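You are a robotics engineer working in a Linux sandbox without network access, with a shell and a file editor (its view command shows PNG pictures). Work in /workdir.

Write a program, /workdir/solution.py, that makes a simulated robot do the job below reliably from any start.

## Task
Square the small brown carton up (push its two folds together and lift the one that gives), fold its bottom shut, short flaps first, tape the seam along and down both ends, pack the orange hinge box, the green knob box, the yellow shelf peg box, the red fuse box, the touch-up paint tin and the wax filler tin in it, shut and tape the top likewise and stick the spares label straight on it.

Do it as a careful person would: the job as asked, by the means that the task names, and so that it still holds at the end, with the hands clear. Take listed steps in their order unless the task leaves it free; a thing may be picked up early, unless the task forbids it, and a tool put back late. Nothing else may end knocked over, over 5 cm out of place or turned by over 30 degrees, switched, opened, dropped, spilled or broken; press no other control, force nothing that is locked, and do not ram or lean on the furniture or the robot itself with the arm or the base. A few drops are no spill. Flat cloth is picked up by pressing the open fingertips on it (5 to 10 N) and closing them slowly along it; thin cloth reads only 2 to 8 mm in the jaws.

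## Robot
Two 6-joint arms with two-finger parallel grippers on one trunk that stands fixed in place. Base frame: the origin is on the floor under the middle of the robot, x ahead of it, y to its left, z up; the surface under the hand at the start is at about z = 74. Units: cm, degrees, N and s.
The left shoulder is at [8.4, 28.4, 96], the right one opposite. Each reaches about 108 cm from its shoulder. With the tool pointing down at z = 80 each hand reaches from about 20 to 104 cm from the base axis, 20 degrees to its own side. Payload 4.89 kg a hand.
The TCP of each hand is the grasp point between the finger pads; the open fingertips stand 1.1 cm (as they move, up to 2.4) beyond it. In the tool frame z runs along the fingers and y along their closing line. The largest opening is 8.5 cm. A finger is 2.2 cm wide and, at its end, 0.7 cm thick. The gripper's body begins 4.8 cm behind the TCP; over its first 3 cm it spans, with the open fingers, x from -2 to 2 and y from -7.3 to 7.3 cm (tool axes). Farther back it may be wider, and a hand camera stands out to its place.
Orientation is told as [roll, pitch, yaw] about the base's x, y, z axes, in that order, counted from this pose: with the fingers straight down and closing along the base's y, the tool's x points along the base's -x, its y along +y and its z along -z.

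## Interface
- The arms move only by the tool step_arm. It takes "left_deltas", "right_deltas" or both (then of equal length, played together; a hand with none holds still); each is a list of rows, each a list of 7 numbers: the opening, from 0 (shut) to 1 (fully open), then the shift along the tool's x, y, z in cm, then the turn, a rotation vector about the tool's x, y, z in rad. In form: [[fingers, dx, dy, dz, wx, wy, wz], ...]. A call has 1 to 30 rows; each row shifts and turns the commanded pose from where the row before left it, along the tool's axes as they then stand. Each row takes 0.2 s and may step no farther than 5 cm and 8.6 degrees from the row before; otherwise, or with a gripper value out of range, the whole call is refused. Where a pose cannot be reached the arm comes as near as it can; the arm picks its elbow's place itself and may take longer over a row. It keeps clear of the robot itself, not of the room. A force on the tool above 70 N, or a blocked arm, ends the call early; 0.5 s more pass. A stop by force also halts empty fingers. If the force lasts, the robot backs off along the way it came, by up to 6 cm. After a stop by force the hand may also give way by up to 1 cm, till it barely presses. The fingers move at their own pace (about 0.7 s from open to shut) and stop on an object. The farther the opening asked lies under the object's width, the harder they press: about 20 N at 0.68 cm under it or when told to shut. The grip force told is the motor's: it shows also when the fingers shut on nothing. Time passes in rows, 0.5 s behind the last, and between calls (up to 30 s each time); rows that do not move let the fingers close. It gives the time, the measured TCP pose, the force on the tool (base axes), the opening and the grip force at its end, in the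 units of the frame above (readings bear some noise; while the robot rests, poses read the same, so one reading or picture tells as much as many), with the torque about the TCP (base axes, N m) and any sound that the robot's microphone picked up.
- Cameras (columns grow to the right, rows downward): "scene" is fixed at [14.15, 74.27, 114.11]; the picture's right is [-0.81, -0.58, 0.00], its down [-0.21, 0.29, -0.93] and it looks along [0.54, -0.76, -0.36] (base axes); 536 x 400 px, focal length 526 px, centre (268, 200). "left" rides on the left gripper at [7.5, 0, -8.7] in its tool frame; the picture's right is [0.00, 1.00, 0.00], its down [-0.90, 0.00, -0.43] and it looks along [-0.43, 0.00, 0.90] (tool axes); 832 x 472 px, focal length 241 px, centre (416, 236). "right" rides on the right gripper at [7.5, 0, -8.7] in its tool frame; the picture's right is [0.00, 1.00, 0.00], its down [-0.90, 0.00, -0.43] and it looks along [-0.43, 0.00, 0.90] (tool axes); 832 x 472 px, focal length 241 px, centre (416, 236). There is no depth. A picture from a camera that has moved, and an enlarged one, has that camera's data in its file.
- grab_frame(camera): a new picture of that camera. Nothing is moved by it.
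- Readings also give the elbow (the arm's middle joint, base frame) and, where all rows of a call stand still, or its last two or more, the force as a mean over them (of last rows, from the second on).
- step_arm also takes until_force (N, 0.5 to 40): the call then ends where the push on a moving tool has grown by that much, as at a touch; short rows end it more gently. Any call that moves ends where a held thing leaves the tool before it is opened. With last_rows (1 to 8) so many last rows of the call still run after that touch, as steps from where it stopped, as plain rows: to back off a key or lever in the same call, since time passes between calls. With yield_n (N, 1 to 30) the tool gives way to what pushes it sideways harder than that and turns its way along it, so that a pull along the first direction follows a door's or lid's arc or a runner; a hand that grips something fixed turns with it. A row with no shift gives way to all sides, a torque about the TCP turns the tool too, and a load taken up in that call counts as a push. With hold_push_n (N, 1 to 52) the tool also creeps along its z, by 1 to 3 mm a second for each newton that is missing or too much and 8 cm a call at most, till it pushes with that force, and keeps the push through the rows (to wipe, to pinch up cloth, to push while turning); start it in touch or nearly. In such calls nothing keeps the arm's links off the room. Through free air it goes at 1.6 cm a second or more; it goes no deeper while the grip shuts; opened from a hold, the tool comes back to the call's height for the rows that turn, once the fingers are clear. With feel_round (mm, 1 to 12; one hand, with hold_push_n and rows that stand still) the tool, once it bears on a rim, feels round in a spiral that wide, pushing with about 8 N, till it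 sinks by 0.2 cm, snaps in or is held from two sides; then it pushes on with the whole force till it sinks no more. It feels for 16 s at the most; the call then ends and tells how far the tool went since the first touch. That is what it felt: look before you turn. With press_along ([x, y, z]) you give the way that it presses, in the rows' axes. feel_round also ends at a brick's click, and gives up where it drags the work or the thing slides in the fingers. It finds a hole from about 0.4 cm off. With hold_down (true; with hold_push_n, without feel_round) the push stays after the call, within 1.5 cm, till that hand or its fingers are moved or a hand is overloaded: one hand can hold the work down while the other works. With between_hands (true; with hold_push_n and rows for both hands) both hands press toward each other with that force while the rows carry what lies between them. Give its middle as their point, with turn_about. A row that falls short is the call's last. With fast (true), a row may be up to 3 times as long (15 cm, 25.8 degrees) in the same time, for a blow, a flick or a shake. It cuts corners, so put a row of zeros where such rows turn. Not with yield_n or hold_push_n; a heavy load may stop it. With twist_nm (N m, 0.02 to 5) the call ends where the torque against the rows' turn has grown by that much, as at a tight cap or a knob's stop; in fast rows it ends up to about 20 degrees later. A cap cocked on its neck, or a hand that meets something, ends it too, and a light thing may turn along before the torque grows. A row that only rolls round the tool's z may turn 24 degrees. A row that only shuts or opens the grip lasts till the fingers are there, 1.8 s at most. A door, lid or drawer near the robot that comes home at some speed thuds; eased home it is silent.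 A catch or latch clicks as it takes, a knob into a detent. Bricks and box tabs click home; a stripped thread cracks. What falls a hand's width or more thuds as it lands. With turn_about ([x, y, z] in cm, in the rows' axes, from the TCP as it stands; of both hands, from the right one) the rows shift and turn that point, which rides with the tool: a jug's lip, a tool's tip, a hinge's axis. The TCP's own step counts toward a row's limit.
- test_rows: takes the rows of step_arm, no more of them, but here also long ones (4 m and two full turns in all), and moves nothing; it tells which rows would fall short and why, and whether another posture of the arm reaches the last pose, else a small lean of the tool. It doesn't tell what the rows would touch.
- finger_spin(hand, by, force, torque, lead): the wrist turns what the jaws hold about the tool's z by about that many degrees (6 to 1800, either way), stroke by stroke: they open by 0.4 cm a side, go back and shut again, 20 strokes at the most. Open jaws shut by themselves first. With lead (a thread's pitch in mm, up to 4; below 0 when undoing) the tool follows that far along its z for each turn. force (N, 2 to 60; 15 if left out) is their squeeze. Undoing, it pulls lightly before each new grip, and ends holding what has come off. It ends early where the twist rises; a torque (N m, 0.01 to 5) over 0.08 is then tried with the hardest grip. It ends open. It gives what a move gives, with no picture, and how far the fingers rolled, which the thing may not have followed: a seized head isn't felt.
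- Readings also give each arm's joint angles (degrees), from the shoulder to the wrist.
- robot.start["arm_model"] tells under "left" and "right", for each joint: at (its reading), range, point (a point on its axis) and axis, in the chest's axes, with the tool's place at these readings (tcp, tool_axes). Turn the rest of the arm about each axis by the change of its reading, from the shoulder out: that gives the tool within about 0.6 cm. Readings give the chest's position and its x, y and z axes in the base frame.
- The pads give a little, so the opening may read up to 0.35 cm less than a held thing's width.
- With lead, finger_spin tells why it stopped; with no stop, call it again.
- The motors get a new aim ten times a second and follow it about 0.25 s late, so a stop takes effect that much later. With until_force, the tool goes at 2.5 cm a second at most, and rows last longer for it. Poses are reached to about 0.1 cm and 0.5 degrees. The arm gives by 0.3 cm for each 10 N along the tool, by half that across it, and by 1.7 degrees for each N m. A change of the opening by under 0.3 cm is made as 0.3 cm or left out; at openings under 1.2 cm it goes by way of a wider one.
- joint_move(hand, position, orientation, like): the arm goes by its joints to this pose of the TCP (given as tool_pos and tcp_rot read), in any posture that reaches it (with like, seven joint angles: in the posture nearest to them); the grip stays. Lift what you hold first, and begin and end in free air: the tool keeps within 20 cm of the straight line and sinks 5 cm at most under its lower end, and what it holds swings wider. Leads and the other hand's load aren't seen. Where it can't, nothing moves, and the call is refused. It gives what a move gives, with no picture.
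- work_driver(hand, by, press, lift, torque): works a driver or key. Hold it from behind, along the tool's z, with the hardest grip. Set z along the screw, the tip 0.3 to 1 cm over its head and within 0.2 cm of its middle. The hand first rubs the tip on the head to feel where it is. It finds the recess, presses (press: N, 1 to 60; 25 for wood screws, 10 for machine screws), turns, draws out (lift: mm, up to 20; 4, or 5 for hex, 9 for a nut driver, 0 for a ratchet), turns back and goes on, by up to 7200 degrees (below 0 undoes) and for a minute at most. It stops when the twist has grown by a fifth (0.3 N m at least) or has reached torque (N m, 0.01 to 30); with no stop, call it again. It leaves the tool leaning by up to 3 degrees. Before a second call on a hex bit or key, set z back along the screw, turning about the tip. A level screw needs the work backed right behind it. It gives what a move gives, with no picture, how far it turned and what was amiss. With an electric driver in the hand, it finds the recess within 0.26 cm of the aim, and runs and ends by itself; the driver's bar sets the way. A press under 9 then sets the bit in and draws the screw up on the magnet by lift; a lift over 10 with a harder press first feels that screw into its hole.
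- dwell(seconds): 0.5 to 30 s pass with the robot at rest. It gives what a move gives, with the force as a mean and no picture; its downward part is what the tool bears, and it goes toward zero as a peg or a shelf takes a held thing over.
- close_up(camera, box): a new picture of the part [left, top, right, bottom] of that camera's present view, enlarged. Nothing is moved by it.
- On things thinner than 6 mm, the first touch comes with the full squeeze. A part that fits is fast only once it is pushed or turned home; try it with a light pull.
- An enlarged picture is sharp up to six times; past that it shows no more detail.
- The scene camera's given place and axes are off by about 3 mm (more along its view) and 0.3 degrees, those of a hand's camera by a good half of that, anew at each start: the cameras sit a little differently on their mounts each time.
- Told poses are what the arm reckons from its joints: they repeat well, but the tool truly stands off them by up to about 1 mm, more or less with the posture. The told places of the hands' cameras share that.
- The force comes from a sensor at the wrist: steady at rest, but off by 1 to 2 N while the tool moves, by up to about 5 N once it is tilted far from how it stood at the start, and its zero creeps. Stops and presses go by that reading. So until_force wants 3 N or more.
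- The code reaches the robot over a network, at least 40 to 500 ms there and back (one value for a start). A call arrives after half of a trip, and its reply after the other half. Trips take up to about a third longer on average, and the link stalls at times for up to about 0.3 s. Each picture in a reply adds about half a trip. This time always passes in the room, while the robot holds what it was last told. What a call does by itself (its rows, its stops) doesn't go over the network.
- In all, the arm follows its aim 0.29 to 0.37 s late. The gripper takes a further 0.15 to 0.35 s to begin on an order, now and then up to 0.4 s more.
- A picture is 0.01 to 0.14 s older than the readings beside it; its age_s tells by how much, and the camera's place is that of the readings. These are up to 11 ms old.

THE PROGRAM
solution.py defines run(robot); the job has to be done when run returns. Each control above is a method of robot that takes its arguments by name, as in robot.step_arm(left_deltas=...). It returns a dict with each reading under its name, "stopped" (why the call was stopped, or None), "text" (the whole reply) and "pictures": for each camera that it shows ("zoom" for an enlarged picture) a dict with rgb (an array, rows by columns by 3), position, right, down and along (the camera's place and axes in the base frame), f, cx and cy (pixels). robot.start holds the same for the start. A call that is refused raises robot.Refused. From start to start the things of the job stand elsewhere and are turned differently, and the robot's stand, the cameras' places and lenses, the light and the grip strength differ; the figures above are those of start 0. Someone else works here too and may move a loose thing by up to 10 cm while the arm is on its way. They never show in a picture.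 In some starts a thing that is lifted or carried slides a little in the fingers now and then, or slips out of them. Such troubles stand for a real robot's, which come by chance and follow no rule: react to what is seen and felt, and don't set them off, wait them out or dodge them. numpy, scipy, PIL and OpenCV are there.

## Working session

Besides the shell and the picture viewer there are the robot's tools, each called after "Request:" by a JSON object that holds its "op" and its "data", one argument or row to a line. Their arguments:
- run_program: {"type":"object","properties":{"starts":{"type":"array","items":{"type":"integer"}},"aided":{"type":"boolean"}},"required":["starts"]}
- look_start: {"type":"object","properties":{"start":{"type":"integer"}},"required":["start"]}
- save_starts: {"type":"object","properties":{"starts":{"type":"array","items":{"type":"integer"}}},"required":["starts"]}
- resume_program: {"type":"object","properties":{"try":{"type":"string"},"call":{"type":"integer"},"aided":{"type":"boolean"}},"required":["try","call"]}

Start 0 reads:
clock: 0.0
left_tool_pos: [51.06, 36.21, 106.62]
left_tcp_rot: [0.0, 0.0, -0.1]
left_force: [0.0, 0.0, 0.0]
left_moment: [0.0, 0.0, 0.0]
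left_width: 8.52
left_gripper_force: 0.0
left_joint angles: [-9.8, -6.9, 0.0, 107.7, 100.8, 90.0, -9.9]
left_elbow: [1.11, 40.4, 138.19]
right_tool_pos: [52.68, -19.02, 106.98]
right_tcp_rot: [0.0, 0.0, 0.0]
right_force: [0.0, 0.0, 0.0]
right_moment: [0.0, 0.0, 0.0]
right_width: 8.52
right_gripper_force: 0.1
right_joint angles: [11.3, 2.4, 0.0, 98.3, 100.7, 90.0, 11.3]
right_elbow: [7.6, -41.0, 138.49]
chest position: [-0.01, 0.02, 95.99]
chest axes: [[1.0, 0.0, 0.0], [0.0, 1.0, 0.0], [0.0, 0.0, 1.0]]
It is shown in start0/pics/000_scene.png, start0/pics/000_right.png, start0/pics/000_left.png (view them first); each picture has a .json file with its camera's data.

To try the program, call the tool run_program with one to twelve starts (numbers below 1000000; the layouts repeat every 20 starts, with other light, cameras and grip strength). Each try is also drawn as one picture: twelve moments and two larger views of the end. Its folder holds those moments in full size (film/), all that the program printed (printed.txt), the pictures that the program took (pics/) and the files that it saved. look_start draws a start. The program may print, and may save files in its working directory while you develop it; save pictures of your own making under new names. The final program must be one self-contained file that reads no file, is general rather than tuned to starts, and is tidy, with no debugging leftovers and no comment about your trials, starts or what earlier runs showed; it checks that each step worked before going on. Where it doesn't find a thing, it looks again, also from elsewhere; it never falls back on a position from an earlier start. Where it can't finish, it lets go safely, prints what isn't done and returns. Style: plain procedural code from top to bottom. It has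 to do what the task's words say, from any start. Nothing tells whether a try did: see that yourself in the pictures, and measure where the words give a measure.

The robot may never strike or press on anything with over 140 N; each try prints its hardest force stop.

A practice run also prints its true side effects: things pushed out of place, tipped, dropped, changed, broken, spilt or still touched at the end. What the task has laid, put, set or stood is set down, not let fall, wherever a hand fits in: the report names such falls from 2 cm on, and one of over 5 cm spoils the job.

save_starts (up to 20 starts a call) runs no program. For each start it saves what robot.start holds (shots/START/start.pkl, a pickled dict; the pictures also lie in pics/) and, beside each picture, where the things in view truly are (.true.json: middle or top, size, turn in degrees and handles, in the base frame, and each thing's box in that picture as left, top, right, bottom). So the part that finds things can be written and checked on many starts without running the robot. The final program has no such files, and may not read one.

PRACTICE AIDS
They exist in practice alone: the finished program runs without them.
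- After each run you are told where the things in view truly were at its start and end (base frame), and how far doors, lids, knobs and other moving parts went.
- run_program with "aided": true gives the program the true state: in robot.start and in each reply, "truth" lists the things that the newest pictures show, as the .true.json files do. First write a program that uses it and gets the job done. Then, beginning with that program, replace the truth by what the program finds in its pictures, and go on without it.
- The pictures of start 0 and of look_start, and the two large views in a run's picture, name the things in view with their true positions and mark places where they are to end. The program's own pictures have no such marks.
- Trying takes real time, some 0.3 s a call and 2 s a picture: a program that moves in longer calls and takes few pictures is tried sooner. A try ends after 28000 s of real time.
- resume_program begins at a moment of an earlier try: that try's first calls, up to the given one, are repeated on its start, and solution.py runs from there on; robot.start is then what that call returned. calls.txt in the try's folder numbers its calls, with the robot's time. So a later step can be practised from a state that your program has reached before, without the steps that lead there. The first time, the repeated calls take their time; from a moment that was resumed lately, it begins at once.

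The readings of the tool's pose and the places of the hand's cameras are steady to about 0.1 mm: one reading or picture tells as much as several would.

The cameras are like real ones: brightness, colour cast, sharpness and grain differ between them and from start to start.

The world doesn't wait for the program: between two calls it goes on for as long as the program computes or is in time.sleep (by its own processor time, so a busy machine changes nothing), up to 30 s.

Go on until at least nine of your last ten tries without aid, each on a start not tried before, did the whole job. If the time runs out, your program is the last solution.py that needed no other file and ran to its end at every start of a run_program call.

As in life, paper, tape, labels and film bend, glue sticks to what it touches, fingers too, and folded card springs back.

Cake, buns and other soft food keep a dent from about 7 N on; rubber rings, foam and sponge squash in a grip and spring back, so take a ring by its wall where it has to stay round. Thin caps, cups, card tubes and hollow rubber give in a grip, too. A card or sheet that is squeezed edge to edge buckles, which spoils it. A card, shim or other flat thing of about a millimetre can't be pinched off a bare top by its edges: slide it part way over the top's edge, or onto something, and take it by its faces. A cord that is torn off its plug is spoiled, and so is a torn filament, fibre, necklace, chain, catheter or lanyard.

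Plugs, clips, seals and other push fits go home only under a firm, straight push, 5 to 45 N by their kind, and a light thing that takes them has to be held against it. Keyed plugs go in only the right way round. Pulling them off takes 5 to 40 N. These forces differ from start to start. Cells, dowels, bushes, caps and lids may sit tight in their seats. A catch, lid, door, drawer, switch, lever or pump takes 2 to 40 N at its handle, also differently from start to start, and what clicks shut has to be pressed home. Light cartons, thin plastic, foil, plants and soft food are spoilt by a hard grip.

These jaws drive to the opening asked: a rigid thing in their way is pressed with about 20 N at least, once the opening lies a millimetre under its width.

```bash
cd /workdir; ls -laR . | head -50; cat start0/pics/*.json
```

```text
.:
total 16
drwxr-xr-x  4 agent agent 4096 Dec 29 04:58 .
drwxr-xr-x 22 root  root  4096 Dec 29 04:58 ..
drwxr-xr-x  2 agent agent 4096 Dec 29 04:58 pics
drwxr-xr-x  3 agent agent 4096 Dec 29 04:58 start0

./pics:
total 8
drwxr-xr-x 2 agent agent 4096 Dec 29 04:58 .
drwxr-xr-x 4 agent agent 4096 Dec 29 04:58 ..

./start0:
total 12
drwxr-xr-x 3 agent agent 4096 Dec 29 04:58 .
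drwxr-xr-x 4 agent agent 4096 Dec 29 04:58 ..
drwxr-xr-x 2 agent agent 4096 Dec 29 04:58 pics

./start0/pics:
total 1200
drwxr-xr-x 2 agent agent   4096 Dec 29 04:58 .
drwxr-xr-x 3 agent agent   4096 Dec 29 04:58 ..
-rw-r--r-- 1 agent agent    193 Jan  1  1970 000_left.json
-rw-r--r-- 1 agent agent 427598 Jan  1  1970 000_left.png
-rw-r--r-- 1 agent agent    193 Jan  1  1970 000_right.json
-rw-r--r-- 1 agent agent 471125 Jan  1  1970 000_right.png
-rw-r--r-- 1 agent agent    196 Jan  1  1970 000_scene.json
-rw-r--r-- 1 agent agent 300473 Jan  1  1970 000_scene.png
{"position": [43.52, 36.21, 115.37], "right": [0.002, 1.0, -0.0001], "down": [0.9024, -0.0017, 0.4308], "along": [0.4308, -0.001, -0.9024], "f": 241.3, "cx": 416.0, "cy": 236.0, "age_s": 0.034}{"position": [45.22, -19.01, 115.7], "right": [0.0008, 1.0, 0.0001], "down": [0.9023, -0.0008, 0.4312], "along": [0.4312, -0.0003, -0.9023], "f": 241.3, "cx": 416.0, "cy": 236.0, "age_s": 0.03}{"position": [14.15, 74.27, 114.11], "right": [-0.8122, -0.5833, 0.0], "down": [-0.2088, 0.2908, -0.9337], "along": [0.5447, -0.7584, -0.358], "f": 525.8, "cx": 268.0, "cy": 200.0, "age_s": 0.093}
```

View /workdir/start0/pics/000_scene.png

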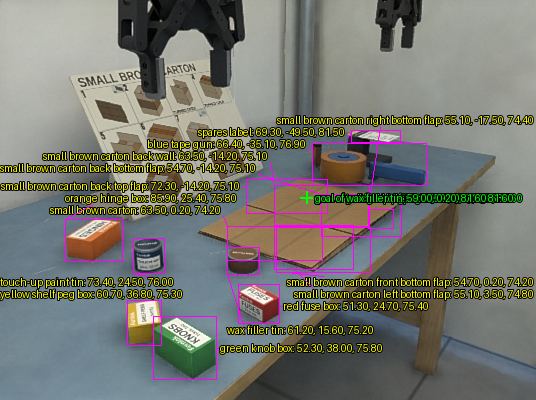

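View /workdir/start0/pics/000_left.png

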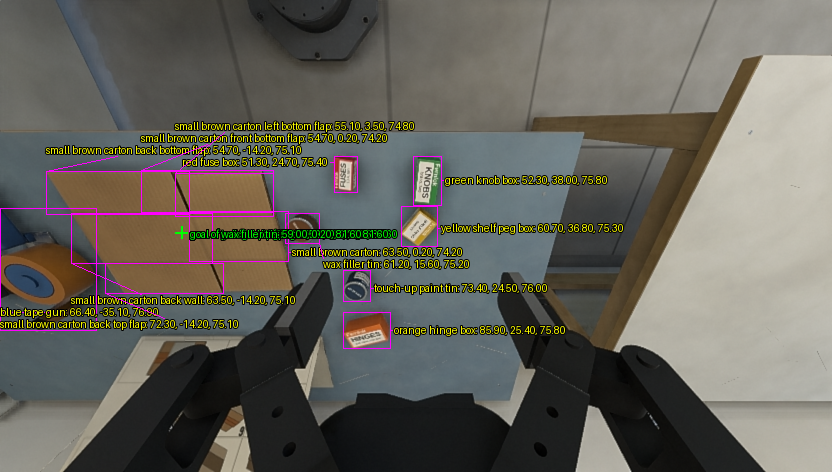

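View /workdir/start0/pics/000_right.png

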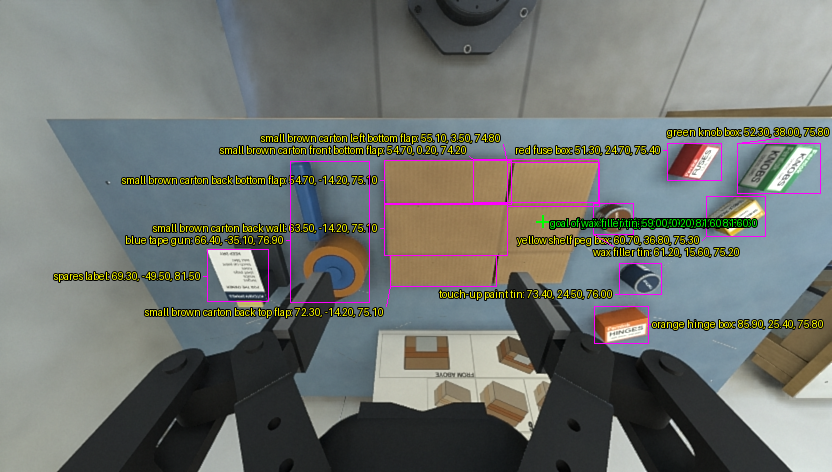

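Request:
{"op": "save_starts", "data": {
  "starts": [0,1,2,3,4,5,6,7,8,9,10,11,12,13,14,15,16,17,18,19]
}}

```text
shots/0: start.pkl, pics/000_scene.true.json, pics/000_right.true.json, pics/000_left.true.json
shots/1: start.pkl, pics/000_scene.true.json, pics/000_right.true.json, pics/000_left.true.json
shots/2: start.pkl, pics/000_scene.true.json, pics/000_right.true.json, pics/000_left.true.json
shots/3: start.pkl, pics/000_scene.true.json, pics/000_right.true.json, pics/000_left.true.json
shots/4: start.pkl, pics/000_scene.true.json, pics/000_right.true.json, pics/000_left.true.json
shots/5: start.pkl, pics/000_scene.true.json, pics/000_right.true.json, pics/000_left.true.json
shots/6: start.pkl, pics/000_scene.true.json, pics/000_right.true.json, pics/000_left.true.json
shots/7: start.pkl, pics/000_scene.true.json, pics/000_right.true.json, pics/000_left.true.json
shots/8: start.pkl, pics/000_scene.true.json, pics/000_right.true.json, pics/000_left.true.json
shots/9: start.pkl, pics/000_scene.true.json, pics/000_right.true.json, pics/000_left.true.json
shots/10: start.pkl, pics/000_scene.true.json, pics/000_right.true.json, pics/000_left.true.json
shots/11: start.pkl, pics/000_scene.true.json, pics/000_right.true.json, pics/000_left.true.json
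shots/12: start.pkl, pics/000_scene.true.json, pics/000_right.true.json, pics/000_left.true.json
shots/13: start.pkl, pics/000_scene.true.json, pics/000_right.true.json, pics/000_left.true.json
shots/14: start.pkl, pics/000_scene.true.json, pics/000_right.true.json, pics/000_left.true.json
shots/15: start.pkl, pics/000_scene.true.json, pics/000_right.true.json, pics/000_left.true.json
shots/16: start.pkl, pics/000_scene.true.json, pics/000_right.true.json, pics/000_left.true.json
shots/17: start.pkl, pics/000_scene.true.json, pics/000_right.true.json, pics/000_left.true.json
shots/18: start.pkl, pics/000_scene.true.json, pics/000_right.true.json, pics/000_left.true.json
shots/19: start.pkl, pics/000_scene.true.json, pics/000_right.true.json, pics/000_left.true.json
```

```bash
cd /workdir; ls -R shots | head -30; nproc; free -g; python3 -V; pip list 2>/dev/null | head -50
```

```text
shots:
0
1
10
11
12
13
14
15
16
17
18
19
2
3
4
5
6
7
8
9

shots/0:
pics
start.pkl

shots/0/pics:
000_left.json
000_left.png
000_left.true.json
2
               total        used        free      shared  buff/cache   available
Mem:               3           0           3           0           0           3
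Swap:              0           0           0
Python 3.13.15
```

```bash
cd /workdir; cat shots/0/pics/000_scene.true.json; echo; echo; cat shots/0/pics/000_right.true.json; echo; python3 -c "
import pickle
d=pickle.load(open('shots/0/start.pkl','rb'))
for k,v in d.items():
    if k=='pictures':
        for c,p in v.items(): print(c,{a:(b.shape if a=='rgb' else b) for a,b in p.items()})
    else: print(k,v)
import numpy,scipy,cv2,PIL
print(numpy.__version__,scipy.__version__,cv2.__version__,PIL.__version__)
"
```

```text
{"time_s": 0.0, "things": [{"name": "small brown carton", "centre": [63.5, 0.2, 74.2], "size": [21.0, 10.1, 0.4], "yaw": -90.0, "tilt": 0, "foot_top_z": [74.0, 74.3], "box": [227, 226, 322, 260]}, {"name": "orange hinge box", "centre": [85.9, 25.4, 75.8], "size": [8.5, 5.0, 3.6], "yaw": 108.0, "tilt": 0, "foot_top_z": [74.0, 77.6], "box": [65, 219, 122, 261]}, {"name": "small brown carton inside", "top": [59.0, 0.2, 81.6], "size": [19.8, 13.3], "yaw": -90.0}, {"name": "green knob box", "centre": [52.3, 38.0, 75.8], "size": [7.0, 3.6, 3.6], "yaw": -6.0, "tilt": 0, "foot_top_z": [74.0, 77.6], "box": [153, 316, 216, 379]}, {"name": "yellow shelf peg box", "centre": [60.7, 36.8, 75.3], "size": [5.5, 4.0, 2.6], "yaw": -38.0, "tilt": 0, "foot_top_z": [74.0, 76.6], "box": [127, 300, 161, 345]}, {"name": "red fuse box", "centre": [51.3, 24.7, 75.4], "size": [5.0, 3.0, 2.8], "yaw": 172.0, "tilt": 0, "foot_top_z": [74.0, 76.8], "box": [238, 284, 279, 323]}, {"name": "touch-up paint tin", "centre": [73.4, 24.5, 76.0], "size": [4.6, 4.6, 4.0], "yaw": -132.0, "tilt": 0, "foot_top_z": [74.0, 78.0], "box": [133, 238, 164, 273]}, {"name": "wax filler tin", "centre": [61.2, 15.6, 75.2], "size": [5.0, 5.0, 2.4], "yaw": 25.0, "tilt": 0, "foot_top_z": [74.0, 76.4], "box":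 [227, 247, 259, 274]}, {"name": "spares label", "centre": [69.3, -49.5, 81.5], "size": [7.0, 10.5, 0.0], "yaw": -90.0, "tilt": 0, "foot_top_z": [81.4, 81.6], "box": [351, 130, 400, 142]}, {"name": "small brown carton back bottom flap", "centre": [54.7, -14.2, 75.1], "handles": [[51.9, -17.6, 75.1]], "moves": "turns", "axis": [0.0, -1.0, 0.0], "pivot": [58.4, -14.2, 75.1], "now": 0.0, "shut_open": [90.0, 0.0], "box": [321, 194, 401, 236]}, {"name": "small brown carton right bottom flap", "centre": [55.1, -17.5, 74.4], "handles": [[52.3, -15.2, 74.3]], "moves": "turns", "axis": [0.0, 1.0, -0.03], "pivot": [58.8, -17.5, 74.4], "now": -0.0, "shut_open": [90.0, 0.0], "box": [368, 209, 393, 228]}, {"name": "small brown carton back wall", "centre": [63.5, -14.2, 75.1], "moves": "turns", "axis": [-1.0, 0.0, 0.0], "pivot": [63.5, -24.7, 74.9], "now": 178.0, "shut_open": [90.0, 0.0], "box": [274, 185, 369, 226]}, {"name": "blue tape gun", "centre": [66.4, -35.1, 76.9], "size": [30.7, 12.5, 5.8], "yaw": 2.0, "tilt": 0, "foot_top_z": [74.0, 79.8], "handles": [[57.1, -37.2, 76.9]], "box": [312, 143, 426, 185]}, {"name": "small brown carton back top flap", "centre": [72.3, -14.2, 75.1], "handles": [[75.1, -14.2, 75.1]], "moves": "turns", "axis": [0.0, 1.0, 0.0], "pivot": [68.6, -14.2, 75.1], "now": 0.0, "shut_open": [90.0, 0.0], "box": [246, 179, 327, 213]}, {"name": "small brown carton front bottom flap", "centre": [54.7, 0.2, 74.2], "handles": [[51.9, 3.6, 74.2]], "moves": "turns", "axis": [0.0, 1.0, 0.0], "pivot": [58.4, 0.2, 74.2], "now": 0.0, "shut_open": [90.0, 0.0], "box": [276, 227, 370, 272]}, {"name": "small brown carton left bottom flap", "centre": [55.1, 3.5, 74.8], "handles": [[52.3, 1.2, 74.9]], "moves": "turns", "axis": [0.0, -1.0, 0.03], "pivot": [58.8, 3.5, 74.8], "now":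 0.0, "shut_open": [90.0, 0.0], "box": [274, 225, 353, 269]}]}

{"time_s": 0.0, "things": [{"name": "small brown carton", "centre": [63.5, 0.2, 74.2], "size": [21.0, 10.1, 0.4], "yaw": -90.0, "tilt": 0, "foot_top_z": [74.0, 74.3]}, {"name": "orange hinge box", "centre": [85.9, 25.4, 75.8], "size": [8.5, 5.0, 3.6], "yaw": 108.0, "tilt": 0, "foot_top_z": [74.0, 77.6], "box": [594, 306, 648, 343]}, {"name": "small brown carton inside", "top": [59.0, 0.2, 81.6], "size": [19.8, 13.3], "yaw": -90.0}, {"name": "green knob box", "centre": [52.3, 38.0, 75.8], "size": [7.0, 3.6, 3.6], "yaw": -6.0, "tilt": 0, "foot_top_z": [74.0, 77.6], "box": [737, 143, 820, 193]}, {"name": "yellow shelf peg box", "centre": [60.7, 36.8, 75.3], "size": [5.5, 4.0, 2.6], "yaw": -38.0, "tilt": 0, "foot_top_z": [74.0, 76.6], "box": [706, 196, 765, 236]}, {"name": "red fuse box", "centre": [51.3, 24.7, 75.4], "size": [5.0, 3.0, 2.8], "yaw": 172.0, "tilt": 0, "foot_top_z": [74.0, 76.8], "box": [667, 143, 721, 180]}, {"name": "touch-up paint tin", "centre": [73.4, 24.5, 76.0], "size": [4.6, 4.6, 4.0], "yaw": -132.0, "tilt": 0, "foot_top_z": [74.0, 78.0], "box": [619, 263, 661, 294]}, {"name": "wax filler tin", "centre": [61.2, 15.6, 75.2], "size": [5.0, 5.0, 2.4], "yaw": 25.0, "tilt": 0, "foot_top_z": [74.0, 76.4], "box": [593, 203, 633, 234]}, {"name": "spares label", "centre": [69.3, -49.5, 81.5], "size": [7.0, 10.5, 0.0], "yaw": -90.0, "tilt": 0, "foot_top_z": [81.4, 81.6], "box": [207, 249, 268, 301]}, {"name": "small brown carton back bottom flap", "centre": [54.7, -14.2, 75.1], "handles": [[51.9, -17.6, 75.1]], "moves": "turns", "axis": [0.0, -1.0, 0.0], "pivot": [58.4, -14.2, 75.1], "now": 0.0, "shut_open": [90.0, 0.0], "box": [384, 160, 511, 204]}, {"name": "small brown carton right bottom flap",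 "centre": [55.1, -17.5, 74.4], "handles": [[52.3, -15.2, 74.3]], "moves": "turns", "axis": [0.0, 1.0, -0.03], "pivot": [58.8, -17.5, 74.4], "now": -0.0, "shut_open": [90.0, 0.0]}, {"name": "small brown carton back wall", "centre": [63.5, -14.2, 75.1], "moves": "turns", "axis": [-1.0, 0.0, 0.0], "pivot": [63.5, -24.7, 74.9], "now": 178.0, "shut_open": [90.0, 0.0], "box": [384, 203, 507, 255]}, {"name": "blue tape gun", "centre": [66.4, -35.1, 76.9], "size": [30.7, 12.5, 5.8], "yaw": 2.0, "tilt": 0, "foot_top_z": [74.0, 79.8], "handles": [[57.1, -37.2, 76.9]], "box": [290, 161, 369, 302]}, {"name": "small brown carton back top flap", "centre": [72.3, -14.2, 75.1], "handles": [[75.1, -14.2, 75.1]], "moves": "turns", "axis": [0.0, 1.0, 0.0], "pivot": [68.6, -14.2, 75.1], "now": 0.0, "shut_open": [90.0, 0.0], "box": [390, 255, 496, 286]}, {"name": "small brown carton front bottom flap", "centre": [54.7, 0.2, 74.2], "handles": [[51.9, 3.6, 74.2]], "moves": "turns", "axis": [0.0, 1.0, 0.0], "pivot": [58.4, 0.2, 74.2], "now": 0.0, "shut_open": [90.0, 0.0], "box": [473, 159, 598, 202]}, {"name": "small brown carton left bottom flap", "centre": [55.1, 3.5, 74.8], "handles": [[52.3, 1.2, 74.9]], "moves": "turns", "axis": [0.0, -1.0, 0.03], "pivot": [58.8, 3.5, 74.8], "now": 0.0, "shut_open": [90.0, 0.0], "box": [507, 162, 599, 206]}]}
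stopped None
text clock: 0.0
left_tool_pos: [51.06, 36.21, 106.62]
left_tcp_rot: [0.0, 0.0, -0.1]
left_force: [0.0, 0.0, 0.0]
left_moment: [0.0, 0.0, 0.0]
left_width: 8.52
left_gripper_force: 0.0
left_joint angles: [-9.8, -6.9, 0.0, 107.7, 100.8, 90.0, -9.9]
left_elbow: [1.11, 40.4, 138.19]
right_tool_pos: [52.68, -19.02, 106.98]
right_tcp_rot: [0.0, 0.0, 0.0]
right_force: [0.0, 0.0, 0.0]
right_moment: [0.0, 0.0, 0.0]
right_width: 8.52
right_gripper_force: 0.1
right_joint angles: [11.3, 2.4, 0.0, 98.3, 100.7, 90.0, 11.3]
right_elbow: [7.6, -41.0, 138.49]
chest position: [-0.01, 0.02, 95.99]
chest axes: [[1.0, 0.0, 0.0], [0.0, 1.0, 0.0], [0.0, 0.0, 1.0]]
clock 0.0
left_tool_pos [51.06, 36.21, 106.62]
left_tcp_rot [0.0, 0.0, -0.1]
left_force [0.0, 0.0, 0.0]
left_moment [0.0, 0.0, 0.0]
left_width 8.52
left_gripper_force 0.0
left_joint angles [-9.8, -6.9, 0.0, 107.7, 100.8, 90.0, -9.9]
left_elbow [1.11, 40.4, 138.19]
right_tool_pos [52.68, -19.02, 106.98]
right_tcp_rot [0.0, 0.0, 0.0]
right_force [0.0, 0.0, 0.0]
right_moment [0.0, 0.0, 0.0]
right_width 8.52
right_gripper_force 0.1
right_joint angles [11.3, 2.4, 0.0, 98.3, 100.7, 90.0, 11.3]
right_elbow [7.6, -41.0, 138.49]
chest position [-0.01, 0.02, 95.99]
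chest axes [[1.0, 0.0, 0.0], [0.0, 1.0, 0.0], [0.0, 0.0, 1.0]]
scene {'position': array([ 14.15,  74.27, 114.11]), 'right': array([-0.8122, -0.5833,  0.    ]), 'down': array([-0.2088,  0.2908, -0.9337]), 'along': array([ 0.5447, -0.7584, -0.358 ]), 'f': 525.8, 'cx': 268.0, 'cy': 200.0, 'age_s': 0.093, 'rgb': (400, 536, 3)}
right {'position': array([ 45.22, -19.01, 115.7 ]), 'right': array([8.e-04, 1.e+00, 1.e-04]), 'down': array([ 9.023e-01, -8.000e-04,  4.312e-01]), 'along': array([ 4.312e-01, -3.000e-04, -9.023e-01]), 'f': 241.3, 'cx': 416.0, 'cy': 236.0, 'age_s': 0.03, 'rgb': (472, 832, 3)}
left {'position': array([ 43.52,  36.21, 115.37]), 'right': array([ 2.e-03,  1.e+00, -1.e-04]), 'down': array([ 0.9024, -0.0017,  0.4308]), 'along': array([ 0.4308, -0.001 , -0.9024]), 'f': 241.3, 'cx': 416.0, 'cy': 236.0, 'age_s': 0.034, 'rgb': (472, 832, 3)}
arm_model {'left': {'at': [-9.83, -6.9, 0.0, 107.73, 100.79, 90.03, -9.89], 'range': [[-170.0, 170.0], [-95.0, 112.0], [0.0, 0.0], [2.0, 164.0], [-66.0, 273.0], [-170.0, 170.0], [-175.0, 175.0]], 'point': [[6.0, 42.0, 0.0], [8.36, 28.4, 0.0], [8.36, 28.4, 0.0], [1.09, 40.44, 42.19], [39.03, 47.01, 34.82], [41.2, 34.5, 34.82], [51.04, 36.21, 24.82]], 'axis': [[0.0, 0.0, -1.0], [-0.1707, 0.9853, 0.0], [0.0, 0.0, 0.0], [-0.1707, 0.9853, 0.0], [0.1707, -0.9853, 0.0], [0.9853, 0.1707, -0.0008], [0.0008, -0.0003, 1.0]], 'slides': [False, False, False, False, False, False, False], 'tcp': [51.03, 36.21, 10.61], 'tool_axes': [[-1.0, 0.0011, 0.0008], [0.0011, 1.0, 0.0003], [-0.0008, 0.0003, -1.0]]}, 'right': {'at': [11.27, 2.39, 0.0, 98.31, 100.68, 89.97, 11.28], 'range': [[-170.0, 170.0], [-95.0, 112.0], [0.0, 0.0], [2.0, 164.0], [-66.0, 273.0], [-170.0, 170.0], [-175.0, 175.0]], 'point': [[6.0, -42.0, 0.0], [3.3, -28.47, 0.0], [3.3,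 -28.47, 0.0], [7.6, -40.97, 42.46], [45.38, -33.44, 35.19], [42.9, -20.99, 35.19], [52.7, -19.03, 25.18]], 'axis': [[0.0, 0.0, 1.0], [-0.1954, 0.9807, 0.0], [0.0, 0.0, 0.0], [-0.1954, 0.9807, 0.0], [0.1954, -0.9807, 0.0], [-0.9807, -0.1954, 0.0003], [-0.0004, 0.0005, -1.0]], 'slides': [False, False, False, False, False, False, False], 'tcp': [52.7, -19.02, 10.98], 'tool_axes': [[-1.0, 0.0002, 0.0004], [0.0002, 1.0, 0.0005], [-0.0004, 0.0005, -1.0]]}}
2.3.5 1.16.1 4.12.0 12.3.0
```

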